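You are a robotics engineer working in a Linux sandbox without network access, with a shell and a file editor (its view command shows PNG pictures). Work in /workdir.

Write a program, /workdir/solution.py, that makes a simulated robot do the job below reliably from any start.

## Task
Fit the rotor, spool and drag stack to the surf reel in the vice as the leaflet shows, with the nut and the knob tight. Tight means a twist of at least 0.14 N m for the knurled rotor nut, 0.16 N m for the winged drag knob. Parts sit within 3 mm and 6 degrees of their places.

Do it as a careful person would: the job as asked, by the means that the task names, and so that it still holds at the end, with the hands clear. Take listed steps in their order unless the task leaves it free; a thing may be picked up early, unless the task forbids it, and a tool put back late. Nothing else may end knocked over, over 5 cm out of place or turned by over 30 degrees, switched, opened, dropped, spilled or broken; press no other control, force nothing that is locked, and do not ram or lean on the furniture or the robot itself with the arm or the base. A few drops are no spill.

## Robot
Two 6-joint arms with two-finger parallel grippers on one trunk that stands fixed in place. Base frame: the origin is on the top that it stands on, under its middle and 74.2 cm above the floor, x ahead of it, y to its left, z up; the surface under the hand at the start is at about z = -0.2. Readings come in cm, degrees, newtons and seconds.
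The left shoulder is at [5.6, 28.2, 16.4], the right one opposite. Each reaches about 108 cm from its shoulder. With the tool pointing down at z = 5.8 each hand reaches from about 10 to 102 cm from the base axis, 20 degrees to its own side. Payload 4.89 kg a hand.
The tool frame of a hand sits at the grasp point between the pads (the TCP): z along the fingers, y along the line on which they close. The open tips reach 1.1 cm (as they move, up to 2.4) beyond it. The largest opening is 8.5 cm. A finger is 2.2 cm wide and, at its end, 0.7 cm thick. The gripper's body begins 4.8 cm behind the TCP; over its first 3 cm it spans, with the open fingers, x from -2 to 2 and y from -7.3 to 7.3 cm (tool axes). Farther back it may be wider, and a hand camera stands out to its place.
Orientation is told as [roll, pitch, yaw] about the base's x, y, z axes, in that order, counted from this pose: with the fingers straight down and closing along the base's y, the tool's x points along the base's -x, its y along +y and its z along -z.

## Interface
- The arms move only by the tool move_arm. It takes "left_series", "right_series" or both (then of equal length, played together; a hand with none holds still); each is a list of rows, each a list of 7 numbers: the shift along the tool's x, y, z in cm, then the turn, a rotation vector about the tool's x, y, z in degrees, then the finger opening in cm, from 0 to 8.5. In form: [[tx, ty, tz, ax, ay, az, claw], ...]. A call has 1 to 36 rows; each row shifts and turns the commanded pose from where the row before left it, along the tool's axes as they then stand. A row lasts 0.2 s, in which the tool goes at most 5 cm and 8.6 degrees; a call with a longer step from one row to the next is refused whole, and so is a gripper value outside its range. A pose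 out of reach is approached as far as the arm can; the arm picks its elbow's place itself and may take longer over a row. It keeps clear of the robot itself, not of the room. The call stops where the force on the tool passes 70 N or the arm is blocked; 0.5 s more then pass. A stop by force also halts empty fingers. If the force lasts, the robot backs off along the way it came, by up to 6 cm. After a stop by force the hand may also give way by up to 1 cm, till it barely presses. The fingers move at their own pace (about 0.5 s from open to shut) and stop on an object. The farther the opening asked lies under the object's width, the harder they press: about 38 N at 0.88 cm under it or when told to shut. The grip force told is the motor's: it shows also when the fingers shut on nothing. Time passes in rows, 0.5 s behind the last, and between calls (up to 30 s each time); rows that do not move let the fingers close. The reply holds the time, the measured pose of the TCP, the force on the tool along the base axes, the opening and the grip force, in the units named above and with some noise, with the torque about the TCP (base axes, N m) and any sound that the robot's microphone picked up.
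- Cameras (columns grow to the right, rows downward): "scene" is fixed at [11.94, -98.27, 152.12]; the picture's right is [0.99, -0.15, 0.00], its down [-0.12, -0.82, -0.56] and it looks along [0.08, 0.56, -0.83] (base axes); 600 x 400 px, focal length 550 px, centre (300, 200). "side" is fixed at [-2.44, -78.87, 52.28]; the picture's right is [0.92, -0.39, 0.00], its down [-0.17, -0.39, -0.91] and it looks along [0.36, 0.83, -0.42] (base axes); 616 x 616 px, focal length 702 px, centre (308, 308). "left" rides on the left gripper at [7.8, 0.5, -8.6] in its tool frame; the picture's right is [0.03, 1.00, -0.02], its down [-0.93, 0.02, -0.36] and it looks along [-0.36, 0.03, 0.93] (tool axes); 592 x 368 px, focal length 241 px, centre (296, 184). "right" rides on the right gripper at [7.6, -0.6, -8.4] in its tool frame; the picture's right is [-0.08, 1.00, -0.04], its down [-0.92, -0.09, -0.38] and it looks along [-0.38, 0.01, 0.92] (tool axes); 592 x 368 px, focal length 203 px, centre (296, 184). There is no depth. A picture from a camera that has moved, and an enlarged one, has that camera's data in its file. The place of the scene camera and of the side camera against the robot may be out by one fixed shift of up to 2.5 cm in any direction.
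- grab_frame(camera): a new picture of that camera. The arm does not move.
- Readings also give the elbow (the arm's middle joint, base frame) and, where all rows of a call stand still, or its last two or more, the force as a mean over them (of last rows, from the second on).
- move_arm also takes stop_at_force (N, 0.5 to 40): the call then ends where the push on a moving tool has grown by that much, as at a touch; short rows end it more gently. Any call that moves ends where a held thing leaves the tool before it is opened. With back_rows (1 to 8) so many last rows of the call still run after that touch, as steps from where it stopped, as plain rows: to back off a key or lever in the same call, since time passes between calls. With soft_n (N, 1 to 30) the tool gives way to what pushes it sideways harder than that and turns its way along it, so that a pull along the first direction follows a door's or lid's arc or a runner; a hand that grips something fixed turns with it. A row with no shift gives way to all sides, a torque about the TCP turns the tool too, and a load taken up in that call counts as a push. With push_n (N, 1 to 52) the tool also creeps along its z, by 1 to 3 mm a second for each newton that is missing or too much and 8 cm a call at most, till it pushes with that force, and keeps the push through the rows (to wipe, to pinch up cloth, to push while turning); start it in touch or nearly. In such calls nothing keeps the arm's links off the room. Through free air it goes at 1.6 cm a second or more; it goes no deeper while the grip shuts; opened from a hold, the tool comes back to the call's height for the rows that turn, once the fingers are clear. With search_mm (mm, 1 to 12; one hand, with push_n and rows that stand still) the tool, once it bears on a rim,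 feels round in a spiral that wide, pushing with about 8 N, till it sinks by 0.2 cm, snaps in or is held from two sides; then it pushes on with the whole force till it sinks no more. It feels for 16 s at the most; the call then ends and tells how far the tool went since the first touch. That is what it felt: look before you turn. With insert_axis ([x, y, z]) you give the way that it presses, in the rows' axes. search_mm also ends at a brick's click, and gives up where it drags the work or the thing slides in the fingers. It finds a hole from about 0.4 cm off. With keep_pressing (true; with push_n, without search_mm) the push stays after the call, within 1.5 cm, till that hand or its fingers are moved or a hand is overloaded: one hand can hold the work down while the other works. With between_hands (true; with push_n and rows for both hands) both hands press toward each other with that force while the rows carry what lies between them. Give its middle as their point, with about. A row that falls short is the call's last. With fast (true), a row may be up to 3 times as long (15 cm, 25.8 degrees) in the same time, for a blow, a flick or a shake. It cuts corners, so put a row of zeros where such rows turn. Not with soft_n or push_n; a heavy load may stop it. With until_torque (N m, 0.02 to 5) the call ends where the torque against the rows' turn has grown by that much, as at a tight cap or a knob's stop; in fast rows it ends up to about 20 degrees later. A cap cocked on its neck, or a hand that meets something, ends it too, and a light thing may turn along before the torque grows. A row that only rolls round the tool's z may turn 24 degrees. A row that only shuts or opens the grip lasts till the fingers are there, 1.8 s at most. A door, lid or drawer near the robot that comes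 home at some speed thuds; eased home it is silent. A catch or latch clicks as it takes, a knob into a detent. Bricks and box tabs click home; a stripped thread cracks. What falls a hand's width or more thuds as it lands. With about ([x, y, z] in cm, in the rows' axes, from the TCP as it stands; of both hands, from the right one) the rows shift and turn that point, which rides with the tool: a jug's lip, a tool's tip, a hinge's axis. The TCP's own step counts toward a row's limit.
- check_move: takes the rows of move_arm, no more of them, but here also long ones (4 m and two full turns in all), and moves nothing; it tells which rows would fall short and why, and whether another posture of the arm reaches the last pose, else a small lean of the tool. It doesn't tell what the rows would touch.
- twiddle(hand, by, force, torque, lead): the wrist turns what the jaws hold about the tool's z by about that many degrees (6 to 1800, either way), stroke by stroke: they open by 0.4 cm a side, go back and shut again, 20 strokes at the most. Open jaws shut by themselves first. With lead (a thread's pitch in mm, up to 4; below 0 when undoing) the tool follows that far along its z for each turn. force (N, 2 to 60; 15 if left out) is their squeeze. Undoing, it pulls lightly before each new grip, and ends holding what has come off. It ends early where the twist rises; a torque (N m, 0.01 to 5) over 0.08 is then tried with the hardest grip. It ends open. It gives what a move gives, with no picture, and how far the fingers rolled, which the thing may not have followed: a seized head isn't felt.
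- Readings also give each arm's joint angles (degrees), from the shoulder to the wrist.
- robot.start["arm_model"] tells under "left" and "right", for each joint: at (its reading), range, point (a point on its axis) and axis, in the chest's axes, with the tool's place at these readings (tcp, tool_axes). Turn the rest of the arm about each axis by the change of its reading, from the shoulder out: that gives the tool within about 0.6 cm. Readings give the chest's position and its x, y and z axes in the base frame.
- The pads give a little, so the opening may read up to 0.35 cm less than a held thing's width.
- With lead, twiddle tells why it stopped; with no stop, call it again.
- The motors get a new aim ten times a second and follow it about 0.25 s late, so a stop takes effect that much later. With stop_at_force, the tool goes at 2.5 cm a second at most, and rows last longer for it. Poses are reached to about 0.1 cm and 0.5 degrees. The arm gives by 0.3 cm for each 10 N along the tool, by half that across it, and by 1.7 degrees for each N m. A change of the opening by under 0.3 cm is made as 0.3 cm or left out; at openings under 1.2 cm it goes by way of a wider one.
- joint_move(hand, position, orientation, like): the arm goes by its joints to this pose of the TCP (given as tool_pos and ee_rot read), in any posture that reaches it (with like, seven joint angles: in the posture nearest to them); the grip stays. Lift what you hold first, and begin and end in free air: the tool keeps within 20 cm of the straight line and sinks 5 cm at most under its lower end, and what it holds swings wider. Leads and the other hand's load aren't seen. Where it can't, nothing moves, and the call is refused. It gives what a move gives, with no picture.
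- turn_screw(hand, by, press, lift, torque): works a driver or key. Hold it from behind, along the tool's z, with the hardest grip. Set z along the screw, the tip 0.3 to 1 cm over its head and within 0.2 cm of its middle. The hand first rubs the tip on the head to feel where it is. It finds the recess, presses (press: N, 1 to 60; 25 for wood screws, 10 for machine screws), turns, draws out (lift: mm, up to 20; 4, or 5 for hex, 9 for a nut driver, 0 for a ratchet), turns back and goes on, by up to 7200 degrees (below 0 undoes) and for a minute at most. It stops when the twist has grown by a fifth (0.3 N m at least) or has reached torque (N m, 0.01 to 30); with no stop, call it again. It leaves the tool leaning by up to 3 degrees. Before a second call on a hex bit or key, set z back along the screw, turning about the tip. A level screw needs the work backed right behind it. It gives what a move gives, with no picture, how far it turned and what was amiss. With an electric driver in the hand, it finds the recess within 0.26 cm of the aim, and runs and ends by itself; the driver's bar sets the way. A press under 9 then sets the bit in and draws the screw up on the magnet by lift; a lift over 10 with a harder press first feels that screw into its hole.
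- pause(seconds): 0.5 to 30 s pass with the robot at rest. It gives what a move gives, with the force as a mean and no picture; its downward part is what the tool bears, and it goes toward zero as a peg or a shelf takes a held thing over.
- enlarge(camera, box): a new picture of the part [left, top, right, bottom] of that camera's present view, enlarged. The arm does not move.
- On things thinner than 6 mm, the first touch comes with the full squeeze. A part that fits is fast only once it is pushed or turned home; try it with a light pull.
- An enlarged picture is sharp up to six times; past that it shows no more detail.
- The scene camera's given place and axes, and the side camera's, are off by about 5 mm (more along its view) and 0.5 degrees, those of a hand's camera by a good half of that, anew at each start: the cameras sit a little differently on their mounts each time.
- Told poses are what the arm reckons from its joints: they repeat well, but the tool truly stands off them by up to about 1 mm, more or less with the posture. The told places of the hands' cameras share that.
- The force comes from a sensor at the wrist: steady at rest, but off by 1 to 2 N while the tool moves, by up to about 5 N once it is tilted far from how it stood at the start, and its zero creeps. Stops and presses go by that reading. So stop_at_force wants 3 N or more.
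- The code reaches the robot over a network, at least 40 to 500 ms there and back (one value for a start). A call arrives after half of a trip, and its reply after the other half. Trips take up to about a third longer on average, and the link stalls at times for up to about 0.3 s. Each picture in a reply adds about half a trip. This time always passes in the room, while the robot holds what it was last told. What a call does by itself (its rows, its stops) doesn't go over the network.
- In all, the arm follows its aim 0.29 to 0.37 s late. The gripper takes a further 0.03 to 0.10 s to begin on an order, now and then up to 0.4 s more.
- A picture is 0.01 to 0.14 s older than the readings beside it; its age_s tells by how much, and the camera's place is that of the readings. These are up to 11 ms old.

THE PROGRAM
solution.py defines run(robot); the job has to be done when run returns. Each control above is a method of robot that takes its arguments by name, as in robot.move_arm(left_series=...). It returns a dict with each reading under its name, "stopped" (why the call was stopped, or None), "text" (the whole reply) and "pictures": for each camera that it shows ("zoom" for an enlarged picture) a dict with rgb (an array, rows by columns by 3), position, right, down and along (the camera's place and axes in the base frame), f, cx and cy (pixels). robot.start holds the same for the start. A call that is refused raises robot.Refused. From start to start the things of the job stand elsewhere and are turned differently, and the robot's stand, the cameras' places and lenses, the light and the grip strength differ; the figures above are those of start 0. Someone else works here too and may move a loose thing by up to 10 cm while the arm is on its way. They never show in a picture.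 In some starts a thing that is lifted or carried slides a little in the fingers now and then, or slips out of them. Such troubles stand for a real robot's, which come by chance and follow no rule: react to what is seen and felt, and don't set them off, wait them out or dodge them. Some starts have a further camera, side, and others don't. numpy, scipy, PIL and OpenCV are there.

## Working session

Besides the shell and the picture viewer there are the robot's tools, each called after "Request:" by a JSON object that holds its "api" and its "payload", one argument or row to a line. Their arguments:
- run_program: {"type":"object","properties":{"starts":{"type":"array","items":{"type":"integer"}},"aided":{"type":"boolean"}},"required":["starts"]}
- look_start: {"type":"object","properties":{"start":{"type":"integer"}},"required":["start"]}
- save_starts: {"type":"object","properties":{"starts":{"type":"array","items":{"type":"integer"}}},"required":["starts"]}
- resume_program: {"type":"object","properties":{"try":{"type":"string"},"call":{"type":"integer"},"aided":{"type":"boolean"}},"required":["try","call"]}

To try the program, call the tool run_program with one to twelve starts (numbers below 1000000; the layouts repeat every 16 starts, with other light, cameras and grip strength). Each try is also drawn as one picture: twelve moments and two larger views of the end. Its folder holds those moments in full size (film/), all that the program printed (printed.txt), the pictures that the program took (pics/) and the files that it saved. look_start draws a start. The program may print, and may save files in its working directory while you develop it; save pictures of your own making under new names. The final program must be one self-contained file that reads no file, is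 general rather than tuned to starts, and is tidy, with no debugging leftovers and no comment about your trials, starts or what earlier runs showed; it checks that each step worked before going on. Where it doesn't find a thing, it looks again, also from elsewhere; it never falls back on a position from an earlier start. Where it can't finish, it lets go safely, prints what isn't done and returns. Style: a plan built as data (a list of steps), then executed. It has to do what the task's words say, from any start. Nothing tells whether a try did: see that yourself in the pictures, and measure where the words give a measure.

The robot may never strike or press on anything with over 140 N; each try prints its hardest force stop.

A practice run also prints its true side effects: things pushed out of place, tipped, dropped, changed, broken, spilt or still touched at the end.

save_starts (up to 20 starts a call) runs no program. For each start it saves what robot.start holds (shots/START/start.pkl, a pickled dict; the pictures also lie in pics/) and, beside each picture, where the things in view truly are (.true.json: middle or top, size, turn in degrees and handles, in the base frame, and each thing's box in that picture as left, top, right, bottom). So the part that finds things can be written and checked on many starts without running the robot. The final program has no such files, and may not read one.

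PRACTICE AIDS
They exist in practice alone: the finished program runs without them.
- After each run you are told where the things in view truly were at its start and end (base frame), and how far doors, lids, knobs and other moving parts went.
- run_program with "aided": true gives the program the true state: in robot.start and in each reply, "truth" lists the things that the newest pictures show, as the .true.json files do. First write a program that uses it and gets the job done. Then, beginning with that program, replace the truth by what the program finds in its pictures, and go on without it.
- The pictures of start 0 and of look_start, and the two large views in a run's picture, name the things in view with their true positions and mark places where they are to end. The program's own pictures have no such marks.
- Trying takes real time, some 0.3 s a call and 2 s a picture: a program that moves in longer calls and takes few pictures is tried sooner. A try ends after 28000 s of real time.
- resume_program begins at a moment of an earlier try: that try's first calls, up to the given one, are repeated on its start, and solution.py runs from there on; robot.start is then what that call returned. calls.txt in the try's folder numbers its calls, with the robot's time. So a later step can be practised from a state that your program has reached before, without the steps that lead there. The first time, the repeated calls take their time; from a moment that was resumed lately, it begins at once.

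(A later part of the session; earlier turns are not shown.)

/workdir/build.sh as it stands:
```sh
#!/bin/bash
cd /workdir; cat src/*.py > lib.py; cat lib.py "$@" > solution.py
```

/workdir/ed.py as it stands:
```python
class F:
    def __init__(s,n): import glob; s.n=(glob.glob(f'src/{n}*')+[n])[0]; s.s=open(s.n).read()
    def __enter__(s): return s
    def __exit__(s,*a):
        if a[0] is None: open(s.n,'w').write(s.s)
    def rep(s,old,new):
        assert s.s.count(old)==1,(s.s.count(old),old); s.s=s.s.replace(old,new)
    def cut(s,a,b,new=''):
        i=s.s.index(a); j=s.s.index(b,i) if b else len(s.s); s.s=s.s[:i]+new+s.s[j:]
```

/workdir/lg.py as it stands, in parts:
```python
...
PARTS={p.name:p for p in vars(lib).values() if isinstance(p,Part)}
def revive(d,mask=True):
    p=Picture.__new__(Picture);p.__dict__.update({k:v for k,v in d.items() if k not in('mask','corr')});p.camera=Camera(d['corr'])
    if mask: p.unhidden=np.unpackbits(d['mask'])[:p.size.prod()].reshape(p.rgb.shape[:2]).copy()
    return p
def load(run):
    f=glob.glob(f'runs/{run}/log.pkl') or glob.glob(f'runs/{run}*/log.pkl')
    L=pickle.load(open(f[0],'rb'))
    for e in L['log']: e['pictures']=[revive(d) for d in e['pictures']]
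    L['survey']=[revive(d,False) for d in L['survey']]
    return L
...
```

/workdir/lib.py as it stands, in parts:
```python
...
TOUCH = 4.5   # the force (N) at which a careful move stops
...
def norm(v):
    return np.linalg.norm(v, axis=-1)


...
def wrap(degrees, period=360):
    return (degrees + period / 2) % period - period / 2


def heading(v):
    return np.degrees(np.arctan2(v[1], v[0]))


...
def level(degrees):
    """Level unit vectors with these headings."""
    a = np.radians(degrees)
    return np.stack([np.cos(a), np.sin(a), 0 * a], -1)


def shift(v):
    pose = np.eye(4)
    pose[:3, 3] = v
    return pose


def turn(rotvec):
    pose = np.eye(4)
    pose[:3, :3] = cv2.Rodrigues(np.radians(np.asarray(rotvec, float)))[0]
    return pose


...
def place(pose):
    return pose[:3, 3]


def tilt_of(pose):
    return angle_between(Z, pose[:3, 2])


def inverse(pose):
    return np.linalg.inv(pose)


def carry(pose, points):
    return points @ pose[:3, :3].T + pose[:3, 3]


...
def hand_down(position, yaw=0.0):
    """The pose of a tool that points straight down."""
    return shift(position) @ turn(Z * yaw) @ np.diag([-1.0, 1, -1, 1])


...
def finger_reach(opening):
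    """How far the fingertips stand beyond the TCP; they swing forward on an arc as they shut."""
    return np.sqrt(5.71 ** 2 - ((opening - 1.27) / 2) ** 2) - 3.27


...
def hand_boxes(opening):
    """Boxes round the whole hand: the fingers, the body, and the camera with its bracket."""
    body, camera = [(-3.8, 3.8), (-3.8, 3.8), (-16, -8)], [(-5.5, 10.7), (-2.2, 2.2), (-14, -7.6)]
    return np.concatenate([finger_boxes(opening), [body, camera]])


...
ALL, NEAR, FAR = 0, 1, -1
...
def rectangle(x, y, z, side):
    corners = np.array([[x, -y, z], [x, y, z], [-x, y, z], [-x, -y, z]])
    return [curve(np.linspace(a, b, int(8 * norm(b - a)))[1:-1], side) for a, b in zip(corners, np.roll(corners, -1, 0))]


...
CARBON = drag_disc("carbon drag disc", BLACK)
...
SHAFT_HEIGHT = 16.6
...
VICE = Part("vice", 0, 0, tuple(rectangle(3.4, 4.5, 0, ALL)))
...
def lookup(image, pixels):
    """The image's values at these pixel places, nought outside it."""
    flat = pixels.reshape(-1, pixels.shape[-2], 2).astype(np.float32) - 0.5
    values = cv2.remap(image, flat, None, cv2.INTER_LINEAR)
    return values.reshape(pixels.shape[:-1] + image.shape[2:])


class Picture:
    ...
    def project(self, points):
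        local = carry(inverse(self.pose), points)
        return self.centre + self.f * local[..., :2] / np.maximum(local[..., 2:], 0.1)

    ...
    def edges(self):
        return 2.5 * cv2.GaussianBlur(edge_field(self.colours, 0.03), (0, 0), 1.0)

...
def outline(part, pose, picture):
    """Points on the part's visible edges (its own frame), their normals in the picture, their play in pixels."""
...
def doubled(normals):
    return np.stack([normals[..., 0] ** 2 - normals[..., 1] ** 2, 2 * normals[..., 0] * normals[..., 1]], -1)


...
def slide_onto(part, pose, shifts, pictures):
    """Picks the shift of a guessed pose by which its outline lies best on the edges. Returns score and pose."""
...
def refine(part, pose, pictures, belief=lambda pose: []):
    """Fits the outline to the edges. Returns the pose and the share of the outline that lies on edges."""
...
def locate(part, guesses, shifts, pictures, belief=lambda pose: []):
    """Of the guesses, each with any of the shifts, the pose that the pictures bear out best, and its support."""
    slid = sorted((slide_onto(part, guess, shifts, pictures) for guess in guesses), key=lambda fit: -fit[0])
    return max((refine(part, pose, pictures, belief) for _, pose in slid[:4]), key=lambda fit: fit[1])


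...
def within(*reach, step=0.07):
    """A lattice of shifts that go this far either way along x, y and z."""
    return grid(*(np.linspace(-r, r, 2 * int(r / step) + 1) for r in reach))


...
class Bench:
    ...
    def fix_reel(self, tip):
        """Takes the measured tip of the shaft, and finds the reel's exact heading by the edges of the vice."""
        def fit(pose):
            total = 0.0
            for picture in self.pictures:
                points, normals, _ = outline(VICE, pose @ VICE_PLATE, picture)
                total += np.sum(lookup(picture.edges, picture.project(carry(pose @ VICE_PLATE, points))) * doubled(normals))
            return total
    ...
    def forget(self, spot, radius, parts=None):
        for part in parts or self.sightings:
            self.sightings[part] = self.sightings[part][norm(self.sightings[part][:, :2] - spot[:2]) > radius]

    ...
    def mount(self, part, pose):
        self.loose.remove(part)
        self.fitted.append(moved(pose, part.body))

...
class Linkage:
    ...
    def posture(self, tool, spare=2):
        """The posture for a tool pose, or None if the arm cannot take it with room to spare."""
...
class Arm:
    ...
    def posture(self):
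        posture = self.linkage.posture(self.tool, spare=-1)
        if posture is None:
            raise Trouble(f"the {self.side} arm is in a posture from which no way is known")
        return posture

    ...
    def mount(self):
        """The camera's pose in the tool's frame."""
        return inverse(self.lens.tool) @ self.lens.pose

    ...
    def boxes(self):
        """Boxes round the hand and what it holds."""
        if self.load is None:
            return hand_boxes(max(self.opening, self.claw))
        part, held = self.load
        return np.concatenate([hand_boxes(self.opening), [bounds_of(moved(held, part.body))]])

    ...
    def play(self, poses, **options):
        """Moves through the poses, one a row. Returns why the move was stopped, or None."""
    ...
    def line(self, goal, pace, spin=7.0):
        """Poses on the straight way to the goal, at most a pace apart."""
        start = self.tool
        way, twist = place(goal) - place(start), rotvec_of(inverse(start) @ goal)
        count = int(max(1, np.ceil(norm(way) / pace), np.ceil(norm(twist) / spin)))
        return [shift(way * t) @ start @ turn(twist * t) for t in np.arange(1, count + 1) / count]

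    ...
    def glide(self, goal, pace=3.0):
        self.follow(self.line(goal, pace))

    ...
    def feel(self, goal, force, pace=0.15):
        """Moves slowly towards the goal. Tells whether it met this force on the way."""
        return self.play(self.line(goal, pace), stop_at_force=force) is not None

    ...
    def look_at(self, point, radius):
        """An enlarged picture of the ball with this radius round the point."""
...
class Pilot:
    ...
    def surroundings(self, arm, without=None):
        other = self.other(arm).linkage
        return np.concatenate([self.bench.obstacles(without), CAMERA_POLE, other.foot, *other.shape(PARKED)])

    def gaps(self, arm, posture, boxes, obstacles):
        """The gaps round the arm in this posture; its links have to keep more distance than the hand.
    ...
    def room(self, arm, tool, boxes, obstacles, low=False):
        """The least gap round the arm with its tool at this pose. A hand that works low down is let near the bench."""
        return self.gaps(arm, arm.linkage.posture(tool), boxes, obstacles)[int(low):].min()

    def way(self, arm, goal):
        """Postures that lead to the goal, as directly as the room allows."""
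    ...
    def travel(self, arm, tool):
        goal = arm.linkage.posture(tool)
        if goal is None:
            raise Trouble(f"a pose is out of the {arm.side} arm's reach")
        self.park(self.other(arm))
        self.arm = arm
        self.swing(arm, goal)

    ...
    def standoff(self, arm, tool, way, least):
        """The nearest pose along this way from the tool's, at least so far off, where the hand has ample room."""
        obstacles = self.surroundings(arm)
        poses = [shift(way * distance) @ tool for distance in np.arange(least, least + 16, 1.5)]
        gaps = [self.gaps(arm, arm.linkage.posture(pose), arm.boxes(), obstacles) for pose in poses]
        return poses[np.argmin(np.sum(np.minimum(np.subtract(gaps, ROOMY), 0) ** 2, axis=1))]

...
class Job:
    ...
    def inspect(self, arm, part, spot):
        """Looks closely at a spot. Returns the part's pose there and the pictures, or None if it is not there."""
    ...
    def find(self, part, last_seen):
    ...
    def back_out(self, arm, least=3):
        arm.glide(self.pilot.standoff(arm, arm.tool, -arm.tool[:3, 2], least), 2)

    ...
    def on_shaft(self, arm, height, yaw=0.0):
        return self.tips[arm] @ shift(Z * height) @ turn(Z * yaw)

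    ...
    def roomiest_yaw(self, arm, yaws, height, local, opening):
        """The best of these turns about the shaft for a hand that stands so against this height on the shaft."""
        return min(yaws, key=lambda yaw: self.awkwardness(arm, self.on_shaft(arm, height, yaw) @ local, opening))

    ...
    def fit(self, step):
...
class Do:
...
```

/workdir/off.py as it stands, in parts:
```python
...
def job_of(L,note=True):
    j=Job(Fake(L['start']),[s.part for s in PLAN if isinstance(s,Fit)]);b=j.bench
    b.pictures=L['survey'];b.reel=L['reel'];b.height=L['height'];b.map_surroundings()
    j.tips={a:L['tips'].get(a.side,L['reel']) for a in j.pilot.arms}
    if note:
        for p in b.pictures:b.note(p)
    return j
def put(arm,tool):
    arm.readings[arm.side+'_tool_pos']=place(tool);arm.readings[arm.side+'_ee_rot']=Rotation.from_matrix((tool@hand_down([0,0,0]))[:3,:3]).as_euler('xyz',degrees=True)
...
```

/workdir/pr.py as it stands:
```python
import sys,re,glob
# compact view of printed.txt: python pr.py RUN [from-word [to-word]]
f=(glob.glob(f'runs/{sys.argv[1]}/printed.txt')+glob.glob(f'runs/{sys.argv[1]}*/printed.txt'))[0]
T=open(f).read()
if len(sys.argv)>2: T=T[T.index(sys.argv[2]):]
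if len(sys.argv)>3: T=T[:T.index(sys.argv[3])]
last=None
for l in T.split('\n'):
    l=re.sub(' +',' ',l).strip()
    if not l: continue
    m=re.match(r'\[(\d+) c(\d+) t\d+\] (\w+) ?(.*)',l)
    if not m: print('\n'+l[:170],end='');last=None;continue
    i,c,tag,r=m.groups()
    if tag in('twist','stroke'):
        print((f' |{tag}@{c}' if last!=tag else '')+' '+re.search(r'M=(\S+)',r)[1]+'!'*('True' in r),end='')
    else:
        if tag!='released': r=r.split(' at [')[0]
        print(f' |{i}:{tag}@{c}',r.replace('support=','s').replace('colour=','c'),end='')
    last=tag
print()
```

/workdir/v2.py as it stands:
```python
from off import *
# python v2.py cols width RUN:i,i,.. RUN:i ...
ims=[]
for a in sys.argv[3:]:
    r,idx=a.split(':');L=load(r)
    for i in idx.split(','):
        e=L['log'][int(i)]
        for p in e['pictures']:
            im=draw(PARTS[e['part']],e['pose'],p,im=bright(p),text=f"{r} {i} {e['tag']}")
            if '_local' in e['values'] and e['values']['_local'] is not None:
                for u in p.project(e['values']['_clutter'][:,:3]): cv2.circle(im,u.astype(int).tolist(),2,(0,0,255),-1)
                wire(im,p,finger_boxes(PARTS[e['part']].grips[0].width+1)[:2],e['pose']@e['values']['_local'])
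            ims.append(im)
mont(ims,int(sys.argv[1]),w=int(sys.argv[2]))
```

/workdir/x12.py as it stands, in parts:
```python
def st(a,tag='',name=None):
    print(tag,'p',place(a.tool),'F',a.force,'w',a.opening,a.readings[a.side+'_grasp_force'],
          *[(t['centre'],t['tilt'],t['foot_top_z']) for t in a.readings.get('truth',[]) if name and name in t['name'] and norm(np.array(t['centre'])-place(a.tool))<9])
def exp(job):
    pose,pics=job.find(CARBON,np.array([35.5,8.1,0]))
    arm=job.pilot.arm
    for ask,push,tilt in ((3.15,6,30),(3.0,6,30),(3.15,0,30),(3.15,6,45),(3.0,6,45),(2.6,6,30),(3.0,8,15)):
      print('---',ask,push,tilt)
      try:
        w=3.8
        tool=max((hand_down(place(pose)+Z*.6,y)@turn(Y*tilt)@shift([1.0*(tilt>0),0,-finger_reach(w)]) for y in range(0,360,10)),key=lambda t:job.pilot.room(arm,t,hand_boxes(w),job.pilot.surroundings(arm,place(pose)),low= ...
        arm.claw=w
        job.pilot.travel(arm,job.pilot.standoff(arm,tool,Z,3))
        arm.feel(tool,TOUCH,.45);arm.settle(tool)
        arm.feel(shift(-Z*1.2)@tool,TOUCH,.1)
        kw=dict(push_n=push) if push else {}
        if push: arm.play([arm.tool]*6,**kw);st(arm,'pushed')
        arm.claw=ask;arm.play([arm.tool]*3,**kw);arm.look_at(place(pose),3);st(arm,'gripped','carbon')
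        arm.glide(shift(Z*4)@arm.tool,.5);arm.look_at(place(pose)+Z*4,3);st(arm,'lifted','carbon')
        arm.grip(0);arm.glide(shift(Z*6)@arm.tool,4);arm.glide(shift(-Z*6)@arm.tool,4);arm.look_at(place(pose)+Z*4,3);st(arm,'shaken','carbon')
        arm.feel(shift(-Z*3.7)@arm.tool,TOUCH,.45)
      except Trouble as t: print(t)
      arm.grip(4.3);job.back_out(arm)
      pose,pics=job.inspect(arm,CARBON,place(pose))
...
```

```bash
cd /workdir && cut -c1-200 $(ls -d runs/* | tail -1)/printed.txt | tr -s ' ' | grep -v inspect
```

```text
--- 3.15 6 30
pushed p [35.47 8.26 1.78] F [-1.9 -0.4 7. ] w 3.87 0.1
gripped p [35.46 8.25 1.84] F [-1.7 -0.1 6.8] w 3.24 4.0 ([35.6, 8.0, -0.6], 0, [-0.7, -0.5])
lifted p [35.44 8.28 5.64] F [-1. -0.4 0.1] w 3.24 3.5 ([35.6, 8.1, 3.2], 0, [3.1, 3.2])
shaken p [35.48 8.26 5.69] F [-0.7 -0.4 0.8] w 3.2 29.2 ([35.6, 8.0, 3.2], 0, [3.1, 3.3])
--- 3.0 6 30
pushed p [35.52 8.28 1.79] F [-1.3 -0.3 6.4] w 3.8 0.7
gripped p [35.54 8.23 1.87] F [-1.9 0.4 6.2] w 3.24 17.6 ([35.6, 8.0, -0.6], 0, [-0.7, -0.5])
lifted p [35.56 8.19 5.57] F [-0.5 -0.2 0.3] w 3.24 17.4 ([35.6, 8.0, 3.1], 0, [3.0, 3.2])
shaken p [35.52 8.19 5.58] F [-0.4 -0.2 1.2] w 3.24 29.9 ([35.6, 8.0, 3.1], 0, [3.0, 3.2])
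--- 3.15 0 30
gripped p [35.58 8.29 1.85] F [-0.6 -0.4 2.7] w 3.16 0.4 ([35.7, 7.9, -0.6], 0, [-0.7, -0.5])
lifted p [35.56 8.24 5.78] F [-0.7 -0.4 0.7] w 3.16 0.1 ([35.7, 7.9, -0.6], 0, [-0.7, -0.5])
shaken p [35.52 8.26 5.79] F [-0.8 -0.6 1.2] w 0.0 25.0 ([35.7, 7.9, -0.6], 0, [-0.7, -0.5])
--- 3.15 6 45
pushed p [35.52 8.73 1.65] F [-0.8 2.1 7.7] w 3.83 0.6
gripped p [35.49 8.74 1.7 ] F [-2.3 -0.1 9.2] w 3.24 5.0 ([35.7, 7.9, -0.6], 0, [-0.7, -0.5])
lifted p [35.55 8.66 5.48] F [-1. -1. 0.3] w 3.24 4.0 ([35.7, 7.8, 3.2], 0, [3.1, 3.2])
 STOP 84 stopped in row 1 (left hand): the held thing left the tool; the comman [35.54 8.66 5.47]
a part slipped out of the fingers
--- 3.0 6 45
pushed p [35.71 7.03 1.67] F [-1.9 1.3 7. ] w 3.8 0.5
gripped p [35.68 6.99 1.71] F [-3.7 0. 7.8] w 3.28 17.2 ([36.0, 6.3, -0.2], 16, [-0.8, 0.5])
lifted p [35.77 6.95 5.47] F [-0.5 -0.9 0.6] w 3.28 17.9 ([36.0, 6.3, 3.6], 16, [2.9, 4.2])
shaken p [35.68 6.98 5.51] F [-0.7 -1.1 0.8] w 3.28 30.0 ([36.0, 6.3, 3.6], 15, [3.0, 4.3])
 NOTE 108 left hand out of reach, approached as far as the arm can: row 3 (row 3: the arm would meet the robot's body; short by 0.7 cm and 0.0 degrees)
Could not exp: the left hand did not get there: it fell short.
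Not done: exp.
 NOTE 110 left hand out of reach, approached as far as the arm can: row 1 (row 1: the arm would meet the robot's body; short by 1.9 cm and 0.0 degrees)
real 180 s, cpu 7 s
 
```

```bash
cd /workdir; python - <<'E'
from ed import F
with F('x12.py') as f:
    f.cut("def exp(job)",None,'''def exp(job):
    part=WHAT
    pose,pics=job.find(part,SPOT)
    arm=job.pilot.arm
    for push,tilt,d in TESTS:
        print('---',push,tilt)
        tool=max((hand_down(place(pose)+Z*(part.height+.6),y)@turn(Y*tilt)@shift([1.0*(tilt>0)+OFF,0,-finger_reach(0)]) for y in range(0,360,10)),key=lambda t:job.pilot.room(arm,t,hand_boxes(0),job.pilot.surroundings(arm,place(pose)),low=True))
        arm.claw=0
        job.pilot.travel(arm,job.pilot.standoff(arm,tool,-tool[:3,2],3))
        arm.feel(tool,TOUCH,.45)
        arm.feel(shift(-Z*1.2)@tool,TOUCH,.1);st(arm,'touch')
        arm.play([arm.tool]*4,push_n=push);st(arm,'pushed')
        r=arm.play(arm.line(shift(d)@arm.tool,.4),push_n=push,stop_at_force=15);arm.look_at(place(pose),5);st(arm,f'dragged {r}',part.name)
        arm.glide(shift(Z*.6)@arm.tool);job.back_out(arm)
        pose,pics=job.inspect(arm,part,place(pose)+d) or job.inspect(arm,part,place(pose))
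PLAN=[Do('exp',exp)]
WHAT=CARBON;SPOT=np.array([35.5,8.1,0]);OFF=0;TESTS=((3,0,[-1,2,0]),(3,30,[1,-2,0]),(6,30,[-2,0,0]))
''')
E
./build.sh x_resume.py x12.py x_trace.py
```

```text
(no output)
```

Request:
{"api": "resume_program", "payload": {
  "try": "023_start32",
  "call": 500,
  "aided": true
}}

```text
start 32: the program ran to its end; ended at 1095 s after 44 calls; force stops 0; side effects: none; picture: runs/029_start32/film.png
truly, at the start (base frame, cm): pinion bearing middle [23.6, -10.8, 0.5], turned -33.0 degrees; roller clutch middle [33.2, -3.6, 0.1], turned -152.0 degrees; clutch hood middle [37.7, -36.6, 0.2], turned -1.0 degrees; surf reel rotor middle [39.2, -17.2, 3.0], turned 160.0 degrees; click wheel middle [43.8, 10.5, -0.3], turned 13.0 degrees; surf reel spool middle [25.3, -20.1, 2.3], turned -43.0 degrees; carbon drag disc middle [29.8, 13.8, 1.0], turned -92.0 degrees; steel drag disc middle [28.2, 20.2, 1.0], turned 109.0 degrees; carbon drag disc middle [35.1, 21.8, 1.0], turned -87.0 degrees; bronze drag disc middle [26.7, 26.8, 1.0], turned 98.0 degrees; carbon drag disc middle [36.6, 15.3, 1.0], turned 118.0 degrees; pressure plate middle [33.6, 28.4, 1.2], turned -63.0 degrees; knurled rotor nut middle [26.6, -4.6, 0.0], turned 18.0 degrees; winged drag knob middle [36.9, 38.9, 0.4], turned -111.0 degrees; leaflet middle [60.1, 1.0, 12.6], turned -81.0 degrees; white parts board middle [31.6, -20.3, 0.1], turned -85.0 degrees
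truly, at the end (base frame, cm): surf reel rotor middle [29.6, -0.3, 11.5], turned -82.0 degrees; surf reel spool middle [28.8, -0.4, 12.9], turned 133.0 degrees; bronze drag disc middle [28.8, -0.4, 13.8], turned -112.0 degrees; carbon drag disc middle [33.1, 9.4, -0.6], turned 126.0 degrees; pressure plate middle [33.6, 28.4, 1.2], turned -63.0 degrees; winged drag knob middle [36.9, 38.9, 0.4], turned -111.0 degrees; white parts board middle [28.6, 20.3, 0.3], turned -77.0 degrees; leaflet middle [60.1, 1.0, 12.6], turned -81.0 degrees; white parts board middle [31.6, -20.3, 0.1], turned -85.0 degrees
```

```bash
cd /workdir && cut -c1-200 $(ls -d runs/* | tail -1)/printed.txt | tr -s ' '
```

```text
 [0 c7 t1000] inspect support=0.93 colour=0.99 foot=0.09 at [35.47 8.09 -0.63] tilt 0.5 yaw -6.0 TRUE [35.5, 8.1] -0.7 tilt 0 yaw 127.0
--- 3 0
touch p [35.4 8.07 1.85] F [ 0.3 -0.9 0.8] w 0.0 20.9
pushed p [35.4 8.07 1.85] F [-0.3 -0.4 3.3] w 0.0 20.6
dragged None p [34.52 10.09 1.84] F [ 1. -2.2 3.7] w 0.0 23.4 ([34.7, 9.8, -0.6], 0, [-0.7, -0.5])
 [1 c19 t1028] inspect support=0.82 colour=0.96 foot=0.03 at [34.73 9.8 -0.69] tilt 0.3 yaw -7.2 TRUE [34.7, 9.8] -0.7 tilt 0 yaw 126.0
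--- 3 30
touch p [34.66 10.13 2.06] F [-0.4 0.3 2.3] w 0.0 20.7
pushed p [34.66 10.13 2.05] F [-0.8 -0.5 3.7] w 0.0 20.4
dragged None p [35.58 8.31 2.2 ] F [-0.5 0. 1.1] w 0.0 24.0 ([34.9, 9.6, -0.6], 0, [-0.7, -0.5])
 [2 c31 t1056] inspect support=0.95 colour=0.99 foot=0.04 at [34.84 9.57 -0.67] tilt 0.8 yaw 1.0 TRUE [34.9, 9.6] -0.7 tilt 0 yaw 126.0
--- 6 30
touch p [34.66 9.93 2.05] F [-0.2 -0.5 2.7] w 0.0 21.1
pushed p [34.71 9.92 2.02] F [-2.1 -0.4 4.8] w 0.0 20.6
dragged None p [32.86 9.71 1.97] F [1.9 0. 8.9] w 0.0 21.3 ([33.1, 9.3, -0.6], 0, [-0.7, -0.5])
 [3 c43 t1094] inspect support=0.89 colour=0.96 foot=0.0 at [33.06 9.33 -0.71] tilt 0.7 yaw 7.0 TRUE [33.1, 9.4] -0.7 tilt 0 yaw 126.0
Done: exp.
real 83 s, cpu 7 s
 
```

```bash
cd /workdir; cat > t29.py <<'E'
from off import *
import os
# cache of all inspections with truth
if not os.path.exists('insp.pkl'):
    out=[]
    for f in sorted(glob.glob('runs/019_*/log.pkl')+glob.glob('runs/02[123]_*/log.pkl')):
        L=pickle.load(open(f,'rb'))
        for i,e in enumerate(L['log']):
            if e['tag'] in('inspect','hover') and e['truth'] and e['part'] in('winged drag knob','surf reel rotor'): out.append((f.split('/')[1],i,e,L['height']))
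    pickle.dump(out,open('insp.pkl','wb'))
for r,i,e,h in pickle.load(open('insp.pkl','rb')):
    t=e['truth'][0]
    if e['tag']=='inspect' and norm(place(e['pose'])-t['centre'])<4:
        err=wrap(heading(e['pose'][:3,0])-t['yaw'],180) if 'knob' in e['part'] else wrap(heading(e['pose'][:3,0])-t['yaw']-90)
        print(r[1:3]+'/'+r[9:],i,e['part'][-5:],f"s{e['values']['support']:.2f} c{e['values']['colour']:.2f} e{err:.0f}",end=' | ')
E
python t29.py; python v2.py 4 400 023_start46:146,133,136,149
```

```text
19/0 11 rotor s0.73 c0.69 e5 | 19/0 41  knob s0.82 c0.84 e0 | 19/1 11 rotor s0.64 c0.99 e4 | 19/1 38  knob s0.90 c0.84 e-16 | 19/13 11 rotor s0.69 c0.99 e1 | 19/13 41  knob s0.87 c0.85 e0 | 19/14 9 rotor s0.65 c0.99 e3 | 19/14 29  knob s0.75 c0.87 e0 | 19/2 11 rotor s0.72 c0.70 e2 | 19/2 41  knob s0.77 c0.88 e-7 | 19/25 11 rotor s0.75 c0.76 e3 | 19/25 41  knob s0.93 c0.87 e0 | 19/5 11 rotor s0.76 c0.99 e-9 | 19/5 41  knob s0.88 c0.79 e0 | 19/7 11 rotor s0.74 c0.99 e3 | 19/7 41  knob s0.91 c0.86 e-0 | 21/3 28 rotor s0.86 c0.99 e-23 | 21/3 32 rotor s0.95 c0.94 e1 | 21/4 30 rotor s0.85 c0.99 e-1 | 21/4 211  knob s0.89 c0.83 e0 | 22/32 26 rotor s0.85 c0.95 e-1 | 22/34 26 rotor s0.85 c0.69 e0 | 22/37 26 rotor s0.82 c0.99 e0 | 22/37 28 rotor s0.81 c0.58 e-1 | 22/38 32 rotor s0.75 c0.97 e-0 | 22/40 37 rotor s0.86 c0.99 e-1 | 22/42 26 rotor s0.83 c0.67 e0 | 22/43 29 rotor s0.85 c0.99 e-0 | 22/44 26 rotor s0.85 c0.91 e-1 | 22/46 26 rotor s0.87 c0.86 e0 | 22/47 26 rotor s0.80 c0.67 e10 | 23/32 26 rotor s0.84 c0.95 e-0 | 23/32 30 rotor s0.79 c0.99 e0 | 23/33 26 rotor s0.86 c0.99 e-0 | 23/33 124  knob s0.88 c0.84 e-1 | 23/37 31 rotor s0.85 c0.60 e-0 | 23/37 35 rotor s0.85 c0.92 e-0 | 23/37 39 rotor s0.85 c0.92 e-1 | 23/37 136  knob s0.91 c0.88 e1 | 23/38 26 rotor s0.74 c0.98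 e0 | 23/38 130  knob s0.85 c0.87 e-1 | 23/38 132  knob s0.88 c0.87 e1 | 23/38 134  knob s0.89 c0.89 e-1 | 23/38 136  knob s0.91 c0.88 e0 | 23/38 138  knob s0.79 c0.89 e1 | 23/38 140  knob s0.82 c0.86 e0 | 23/38 142  knob s0.91 c0.89 e1 | 23/38 144  knob s0.91 c0.87 e1 | 23/38 146  knob s0.83 c0.88 e6 | 23/38 148  knob s0.90 c0.87 e1 | 23/39 26 rotor s0.81 c0.99 e-0 | 23/39 123  knob s0.88 c0.85 e1 | 23/40 27 rotor s0.82 c0.98 e-1 | 23/40 130  knob s0.90 c0.78 e-2 | 23/40 132  knob s0.87 c0.78 e-0 | 23/46 26 rotor s0.87 c0.99 e-0 | 23/46 130  knob s0.87 c0.65 e-0 | 23/46 134  knob s0.89 c0.85 e-2 | 23/46 138  knob s0.90 c0.85 e-2 | 23/46 140  knob s0.89 c0.85 e-2 | 23/46 142  knob s0.86 c0.84 e-1 | 23/46 144  knob s0.85 c0.63 e-1 | 23/46 146  knob s0.85 c0.85 e41 | 23/46 153  knob s0.72 c0.62 e2 | 23/51 26 rotor s0.85 c0.84 e0 | 23/51 124  knob s0.86 c0.85 e-0 | 23/57 26 rotor s0.85 c0.87 e-0 | 23/57 125  knob s0.94 c0.88 e1 | 23/61 30 rotor s0.82 c0.99 e-0 | 23/61 125  knob s0.81 c0.86 e6 | 
```

View /workdir/m.png

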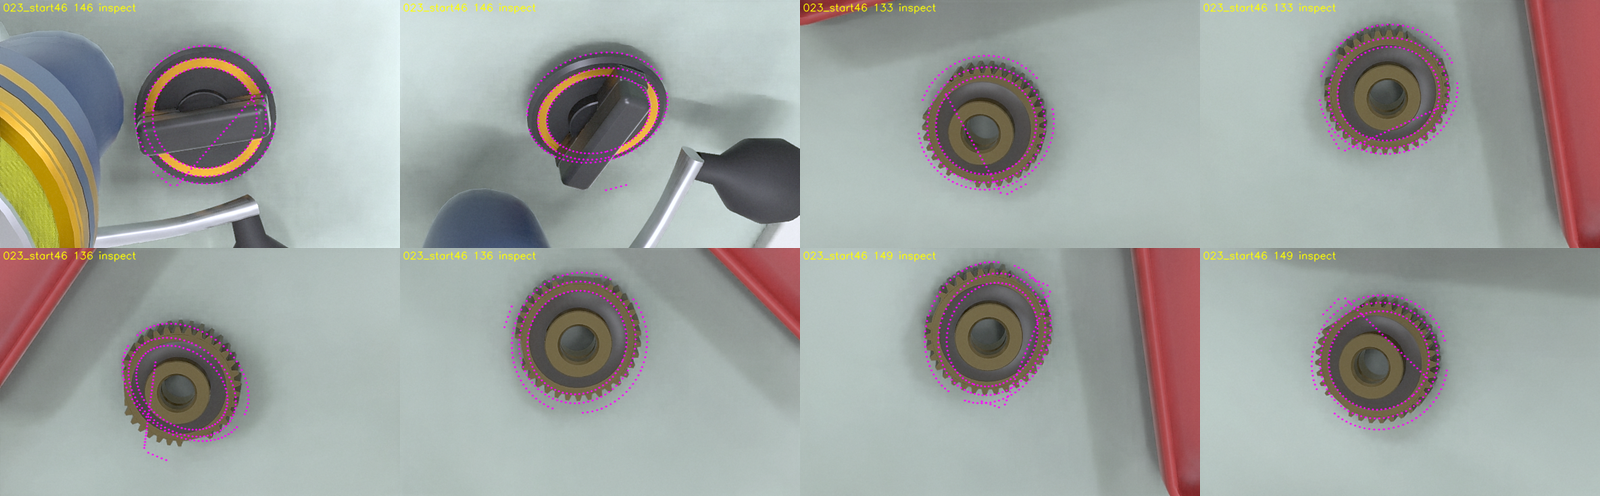

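```bash
cd /workdir && python - <<'E'
from ed import F
with F('c') as f:
    f.cut("def hunt(","def within(",'''def best_turn(part, pose, yaws, pictures):
    """The pose turned about its z axis by that one of the angles with which the outline lies best on the edges."""
    def merit(turned):
        outlines = [(picture, *outline(part, turned, picture)) for picture in pictures]
        return sum(np.mean(lookup(picture.edges, picture.project(carry(turned, points))) * doubled(normals))
                   for picture, points, normals, _ in outlines)
    return max((pose @ turn(Z * yaw) for yaw in yaws), key=merit)


def hunt(part, spot, pictures):
    """The pose of a part that stands or leans somewhere about this spot, and its support."""
    shifts = within(1.2, 1.2, 1.1, step=0.08)
    leans = [np.eye(4)] + [turn(level(side) * tilt) for tilt in (13, 27) for side in range(0, 360, 45)]
    yaws = sorted(part.yaws, key=lambda yaw: -slide_onto(part, shift(spot) @ turn(Z * yaw), shifts, pictures)[0])
    best = locate(part, [shift(spot) @ lean @ turn(Z * yaw) for lean in leans for yaw in yaws[:3]], shifts, pictures)
    for step in (6, 3):
        if len(part.yaws) > 1:
            best = refine(part, best_turn(part, best[0], range(360), pictures), pictures)
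        nudged = [best[0] @ turn(step * axis) for axis in (X, Y, -X, -Y)]
        best = max(best, locate(part, nudged, within(0.5, 0.5, 0.3), pictures), key=lambda fit: fit[1])
    return best


''')
E
./build.sh; cat > t30.py <<'E'
from off import *
from multiprocessing import Pool
import time
def one(a):
    r,i,e,h=a;t=e['truth'][0];part=PARTS[e['part']];P=[revive(d) for d in e['pictures']]
    out=[];t0=time.process_time()
    for d in ([0,0],[.5,-.4]):
        pose,s=hunt(part,np.r_[place(e['pose'])[:2]+d,h+.8],P)
        err=wrap(heading(pose[:3,0])-t['yaw'],180) if 'knob' in e['part'] else wrap(heading(pose[:3,0])-t['yaw']-90)
        out.append(f"s{s:.2f} e{err:.0f} t{tilt_of(pose)-t['tilt']:.0f}" if abs(err)>2.5 or s<.75 else '.')
    return f"{r[1:3]}/{r[9:]} {i} {e['part'][-5:]} "+' '.join(out) if out!=['.','.'] else f'{(time.process_time()-t0)/2:.0f}s'
if __name__=='__main__':
    cv2.setNumThreads(1)
    A=[a for a in pickle.load(open('insp.pkl','rb')) if a[2]['tag']=='inspect' and norm(place(a[2]['pose'])-a[2]['truth'][0]['centre'])<4]
    print(*Pool().map(one,A),sep=' | ')
E
nproc; time OMP_NUM_THREADS=1 python t30.py
```

```text
2
3s | 2s | 3s | 2s | 3s | 2s | 3s | 2s | 3s | 19/2 41  knob s0.74 e-0 t1 . | 3s | 2s | 3s | 2s | 3s | 2s | 3s | 3s | 3s | 2s | 3s | 3s | 3s | 3s | 3s | 3s | 3s | 3s | 3s | 3s | 3s | 3s | 3s | 3s | 2s | 3s | 3s | 3s | 2s | 23/38 26 rotor s0.74 e0 t0 s0.74 e0 t0 | 2s | 2s | 2s | 2s | 2s | 2s | 2s | 2s | 2s | 2s | 3s | 2s | 3s | 2s | 2s | 3s | 2s | 2s | 2s | 2s | 2s | 2s | 2s | 23/46 153  knob s0.68 e-1 t1 s0.69 e-1 t1 | 3s | 2s | 3s | 2s | 3s | 23/61 125  knob . s0.79 e4 t1
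real	3m1.965s
user	5m55.093s
sys	0m0.684s
```

```bash
cd /workdir && python - <<'E'
from ed import F
with F('b2') as f:
    f.rep('''def rectangle(x, y, z, side):
    corners = np.array([[x, -y, z], [x, y, z], [-x, y, z], [-x, -y, z]])''','''def rectangle(x, y, middle, side):
    corners = np.array([[x, -y, 0], [x, y, 0], [-x, y, 0], [-x, -y, 0]]) + middle''')
    f.rep("rectangle(1.85, .47, 2.22, FAR)","rectangle(1.85, .47, Z * 2.22, FAR)")
    f.rep('''tuple(rectangle(3.4, 4.5, 0, ALL)))
VICE_PLATE = shift([10.6, 0, .6 - SHAFT_HEIGHT])''','''tuple(rectangle(3.4, 4.5, [10.6, 0, .6 - SHAFT_HEIGHT], ALL)))''')
with F('d') as f:
    f.cut("        def fit(pose):","        self.height = tip[2]",'''        self.reel = best_turn(VICE, shift(tip), heading(self.reel[:3, 0]) + np.arange(-12, 12, 0.25), self.pictures)
''')
E
./build.sh; python pr.py 023_start37 "Done: fit the clutch hood" "Done: fit the surf reel rotor" | cut -c1-420; python pr.py 023_start40 | grep -B1 "no clear" | sed 's/.*\(.\{330\}\)$/\1/'; python - <<'E'
from off import *
for r,ii in (('023_start37',(32,36,40)),('023_start40',None),('023_start38',(131,))):
    L=load(r);j=job_of(L,False)
    old=heading(L['reel'][:3,0]);j.bench.fix_reel(place(L['reel']));print(r,old,heading(j.bench.reel[:3,0]))
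    for i,e in enumerate(L['log']):
        if e['tag']=='grasp' and (i in ii if ii else i>125 or L['log'][i+1]['tag']!='hover'):
            arm=j.pilot.arms[e['values']['side']=='right'];tool=e['pose']@e['values']['_local']
            print(i,e['part'],arm.side,place(e['pose']),*[arm.linkage.posture(tool@shift(-Z*d)) for d in (0,8)])
E
```

```text
Done: fit the clutch hood. |31:inspect@148 s0.85 c0.6 foot=-0.07 |32:grasp@148 cost=0.07 side=left tilt=0.0 |33:hover@154 s0.82 c0.97 d=[ 0.02 -0.01 0.03] |34:gripped@156 w=0.9 F=[0. 0. 2.9] g=40.9
Trying again: a pose is out of the left arm's reach. |35:inspect@179 s0.85 c0.92 foot=-0.08 |36:grasp@179 cost=0.97 side=left tilt=40.0 |37:hover@185 s0.77 c0.95 d=[-0.02 -0. -0.02] |38:gripped@187 w=0.93 F=[-1.2 0.9 5. ] g=40.5
Trying again: a pose is out of the left arm's reach. |39:inspect@207 s0.85 c0.92 foot=-0.09 |40:grasp@207 cost=3.05 side=left tilt=0.0 |41:hover@213 s0.84 c0.99 d=[-0. -0.01 0.04] |42:gripped@215 w=0.93 F=[-0.2 0.9 3.3] g=40.7 |43:held@220 s0.82 c0.99 d=[-0.04 0.21 0.14] r=[-3.15 0.02 0.38] |44:held@222 s0.83 c0.99 d=[ 0.01 0.01 -0.03] r=[-0.33 0.03 0.09] |45:down@226 hit=False foot=-0.87 F=[ 0. -0.1 -0.4] |46:down@2
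Done: fit the steel drag disc. |93:inspect@417 s0.89 c0.99 foot=1.61 |94:grasp@417 cost=0.01 side=left tilt=0.0 |95:hover@423 s0.92 c0.99 d=[0.03 0.02 0.01] |96:gripped@425 w=3.24 F=[ 0.3 -0.5 1.4] g=38.3
ar way. |97:inspect@436 s0.91 c0.99 foot=1.6 |98:grasp@436 cost=0.06 side=left tilt=0.0 |99:hover@442 s0.95 c0.99 d=[ 0. -0.02 0.03] |100:gripped@444 w=3.28 F=[-0.7 -0.6 0.9] g=38.6 |101:held@449 s0.84 c0.99 d=[-0.03 -0.03 -0.01] r=[ 0.41 -0.32 0.06] |102:down@453 hit=True foot=-0.58 F=[-0.1 -0.9 1.5] |103:seated@456 s0.82 c0.88
--
Done: fit the bronze drag disc. |111:inspect@487 s0.94 c0.99 foot=1.59 |112:grasp@487 cost=0.01 side=left tilt=0.0 |113:hover@493 s0.92 c0.99 d=[-0. 0. 0.02] |114:gripped@495 w=3.28 F=[0. 0. 1.] g=38.8
r way. |115:inspect@509 s0.93 c0.99 foot=1.6 |116:grasp@509 cost=0.02 side=left tilt=0.0 |117:hover@515 s0.95 c0.99 d=[ 0.01 -0.01 0.02] |118:gripped@517 w=3.28 F=[-0.4 -0.3 1.7] g=38.7 |119:held@522 s0.83 c0.99 d=[-0. -0.03 -0.01] r=[ 0.34 -0.64 0.03] |120:down@526 hit=True foot=-0.58 F=[-0.6 0. 1.3] |121:seated@529 s0.81 c0.86
023_start37 -1.75 -1.75
32 surf reel rotor left [10.14 20.43 -0.18] [-52.56 -28.81 155.06  -0.     0.   -22.21] [-52.56 -38.45 145.09  -0.     0.   -22.21]
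36 surf reel rotor left [10.16 20.31 -0.18] [-42.44  -0.33 135.94  39.34  -7.9   -9.52] [-40.86  -0.92 124.8   39.5   -6.9   -8.29]
40 surf reel rotor left [10.14 20.21 -0.2 ] [-52.94 -28.14 154.85  -0.     0.   157.6 ] [-52.94 -37.88 144.95  -0.     0.   157.6 ]
023_start40 10.75 10.75
131 winged drag knob right [22.33 41.01 -0.61] [69.75 58.07 49.12 -0.    0.   15.29] [69.75 54.79 43.45 -0.    0.   15.29]
023_start38 9.5 9.5
131 winged drag knob left [ 8.9  20.45 -0.14] [-84.9    0.15 147.43  23.3   33.48  52.02] [-92.33  -4.13 136.05  27.49  30.29  44.11]
```

```bash
cd /workdir && cat > t31.py <<'E'
from off import *
L=load('023_start40');j=job_of(L);b=j.bench
for s in PLAN[:13]:
    if isinstance(s,Fit): b.mount(s.part,b.reel@shift(Z*s.seat))
for e in L['log'][:97]:
    if e['tag']=='gripped': b.forget(place(e['pose']),PARTS[e['part']].radius+.7)
arm=j.pilot.arms[0];M={m[0]:m for m in L['moves']}
for c,i in ((427,96),(497,114)):
    put(arm,M[c][4]);arm.readings['left_grip_width']=3.28;arm.claw=0
    held=inverse(M[c-2][4])@L['log'][i]['pose'];arm.load=CARBON,held
    step=PLAN[13]
    yaw=j.roomiest_yaw(arm,range(0,360,15),step.seat,inverse(held),4.28)
    tool=j.on_shaft(arm,3,yaw)@inverse(held);goal=arm.linkage.posture(tool)
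    print(yaw,arm.posture,goal,place(arm.tool),b.walls)
    ob=j.pilot.surroundings(arm)
    for p in np.linspace(arm.posture,goal,8): print(place(arm.linkage.tool(p)),j.pilot.gaps(arm,p,arm.boxes(),ob))
    for dz in (7,15,26): print(dz,j.pilot.gaps(arm,arm.linkage.posture(shift(Z*dz)@arm.tool),arm.boxes(),ob),j.pilot.gaps(arm,arm.linkage.posture(shift(Z*dz)@tool),arm.boxes(),ob))
    try: print(len(j.pilot.way(arm,goal)))
    except Trouble as t: print(t)
E
python t31.py
```

```text
345 [-28.22  -5.01 138.78   0.04  -0.09  21.68] [-44.39  -2.28 112.31   0.02  -0.1    9.76] [30.13 13.82  7.41] [[ 0.19 -0.98 94.96]
 [ 0.98  0.19 70.94]
 [-0.19  0.98 55.46]]
[30.13 13.82  7.41] [2.56 3.33 4.   4.   4.   3.  ]
[30.56 11.93  9.16] [4.3  1.66 4.   4.   4.   3.  ]
[30.79 10.03 10.99] [6.14 0.35 4.   4.   4.   3.  ]
[30.81  8.11 12.9 ] [ 7.29 -0.14  4.    4.    4.    3.  ]
[30.63  6.22 14.89] [ 7.29 -0.72  4.    4.    4.    3.  ]
[30.24  4.36 16.95] [ 7.29 -0.66  4.    4.    4.    3.  ]
[29.65  2.56 19.06] [7.29 0.42 4.   4.   4.   3.  ]
[28.86  0.84 21.23] [7.29 2.8  4.   4.   4.   3.  ]
7 [7.29 4.   4.   4.   4.   1.88] [7.29 4.   4.   4.   4.   3.  ]
15 [ 7.29  4.    4.    4.    4.   -0.43] [7.29 4.   4.   4.   4.   3.  ]
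26 [ 7.29  4.    4.    4.    4.   -1.26] [7.29 4.   4.   4.   4.   3.  ]
the left arm has no clear way
15 [-28.2   -5.21 139.04  -0.16  -0.15  16.7 ] [-44.35  -2.37 112.48  -0.2   -0.1    0.1 ] [30.04 13.85  7.4 ] [[ 0.19 -0.98 94.96]
 [ 0.98  0.19 70.94]
 [-0.19  0.98 55.46]]
[30.04 13.85  7.4 ] [2.54 2.91 4.   4.   4.   3.  ]
[30.49 11.97  9.15] [4.29 1.13 4.   4.   4.   3.  ]
[30.73 10.06 10.98] [6.12 0.26 4.   4.   4.   3.  ]
[30.77  8.14 12.89] [ 7.29 -0.36  4.    4.    4.    3.  ]
[30.61  6.25 14.88] [ 7.29 -0.76  4.    4.    4.    3.  ]
[30.24  4.39 16.93] [ 7.29 -0.71  4.    4.    4.    3.  ]
[29.66  2.58 19.05] [7.29 0.4  4.   4.   4.   3.  ]
[28.89  0.85 21.21] [7.29 2.79 4.   4.   4.   3.  ]
7 [7.29 4.   4.   4.   4.   1.77] [7.29 4.   4.   4.   4.   3.  ]
15 [ 7.29  4.    4.    4.    4.   -0.55] [7.29 4.   4.   4.   4.   3.  ]
26 [ 7.29  4.    4.    4.    4.   -1.37] [7.29 4.   4.   4.   4.   3.  ]
the left arm has no clear way
```

```bash
cd /workdir && cat > t32.py <<'E'
from off import *
# rotor yaw (vs reel) history, twists
for f in sorted(sum([glob.glob(f'runs/{r}*/log.pkl') for r in sys.argv[1:]],[])):
    L=pickle.load(open(f,'rb'));tip=place(L['reel']);h=heading(L['reel'][:3,0]);out=[]
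    for c,t in L['seen']:
        if t['name']=='surf reel rotor' and norm(np.array(t['centre'])-tip+Z*4.4)<1.2:
            y=round(wrap(t['yaw']+90-h))
            if not out or out[-1][1]!=y: out.append((c,y))
    s='';last=None
    for e in L['log']:
        if e['tag']=='twist': s+=f" {e['values']['M']*100:.0f}"
        elif e['tag']=='stroke': s+='!' if e['values']['stopped'] else '.'
        elif last=='twist': s+=' |'
        last=e['tag']
    print(f.split('/')[1],*[f'{c}:{y}' for c,y in out],s)
E
python t32.py 023 022_start40 022_start32 022_start4[2347]
```

```text
022_start32 158:0 173:-8 ............! 11 15 17 19 23
022_start40 220:0 338:-29 ............! 15 20 19 24
022_start42 161:0 ............! 16 19 18 21 22 20 22 18 17 19 26
022_start43 178:1 ............! 18 20 22 20 22 22 14 14 24
022_start44 155:0 ............! 13 22 24
022_start47 156:0 162:-1 ............! 13 16 16 21 22 23
023_start32 176:1 ............! 20 22 27 |
023_start33 168:1 171:2 ............! 11 8 15 17 21 22 25 |............! 20 22 26 |
023_start37 227:1 ............! 16 18 22 20 24 |............! 22 27 |
023_start38 157:0 ............! 9 10 12 14 16 18 20 14 16 14 10 18 20 26 |
023_start39 158:0 ............! 12 14 20 22 |............! 20 26 |
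023_start40 165:-3 363:-2 ............! 17 18 22 24 |............! 22 23 26 |
023_start46 156:-1 713:-2 ............! 7 11 15 18 18 18 22 15 20 17 16 24 |
023_start51 159:2 287:0 301:-1 ............! 18 22 24 |............! 24 29 |
023_start57 178:-1 307:1 ............! 15 18 22 22 |............! 20 24 29 |
023_start61 172:0 177:-1 ............! 18 25 |...........! 20 24 27 |
```

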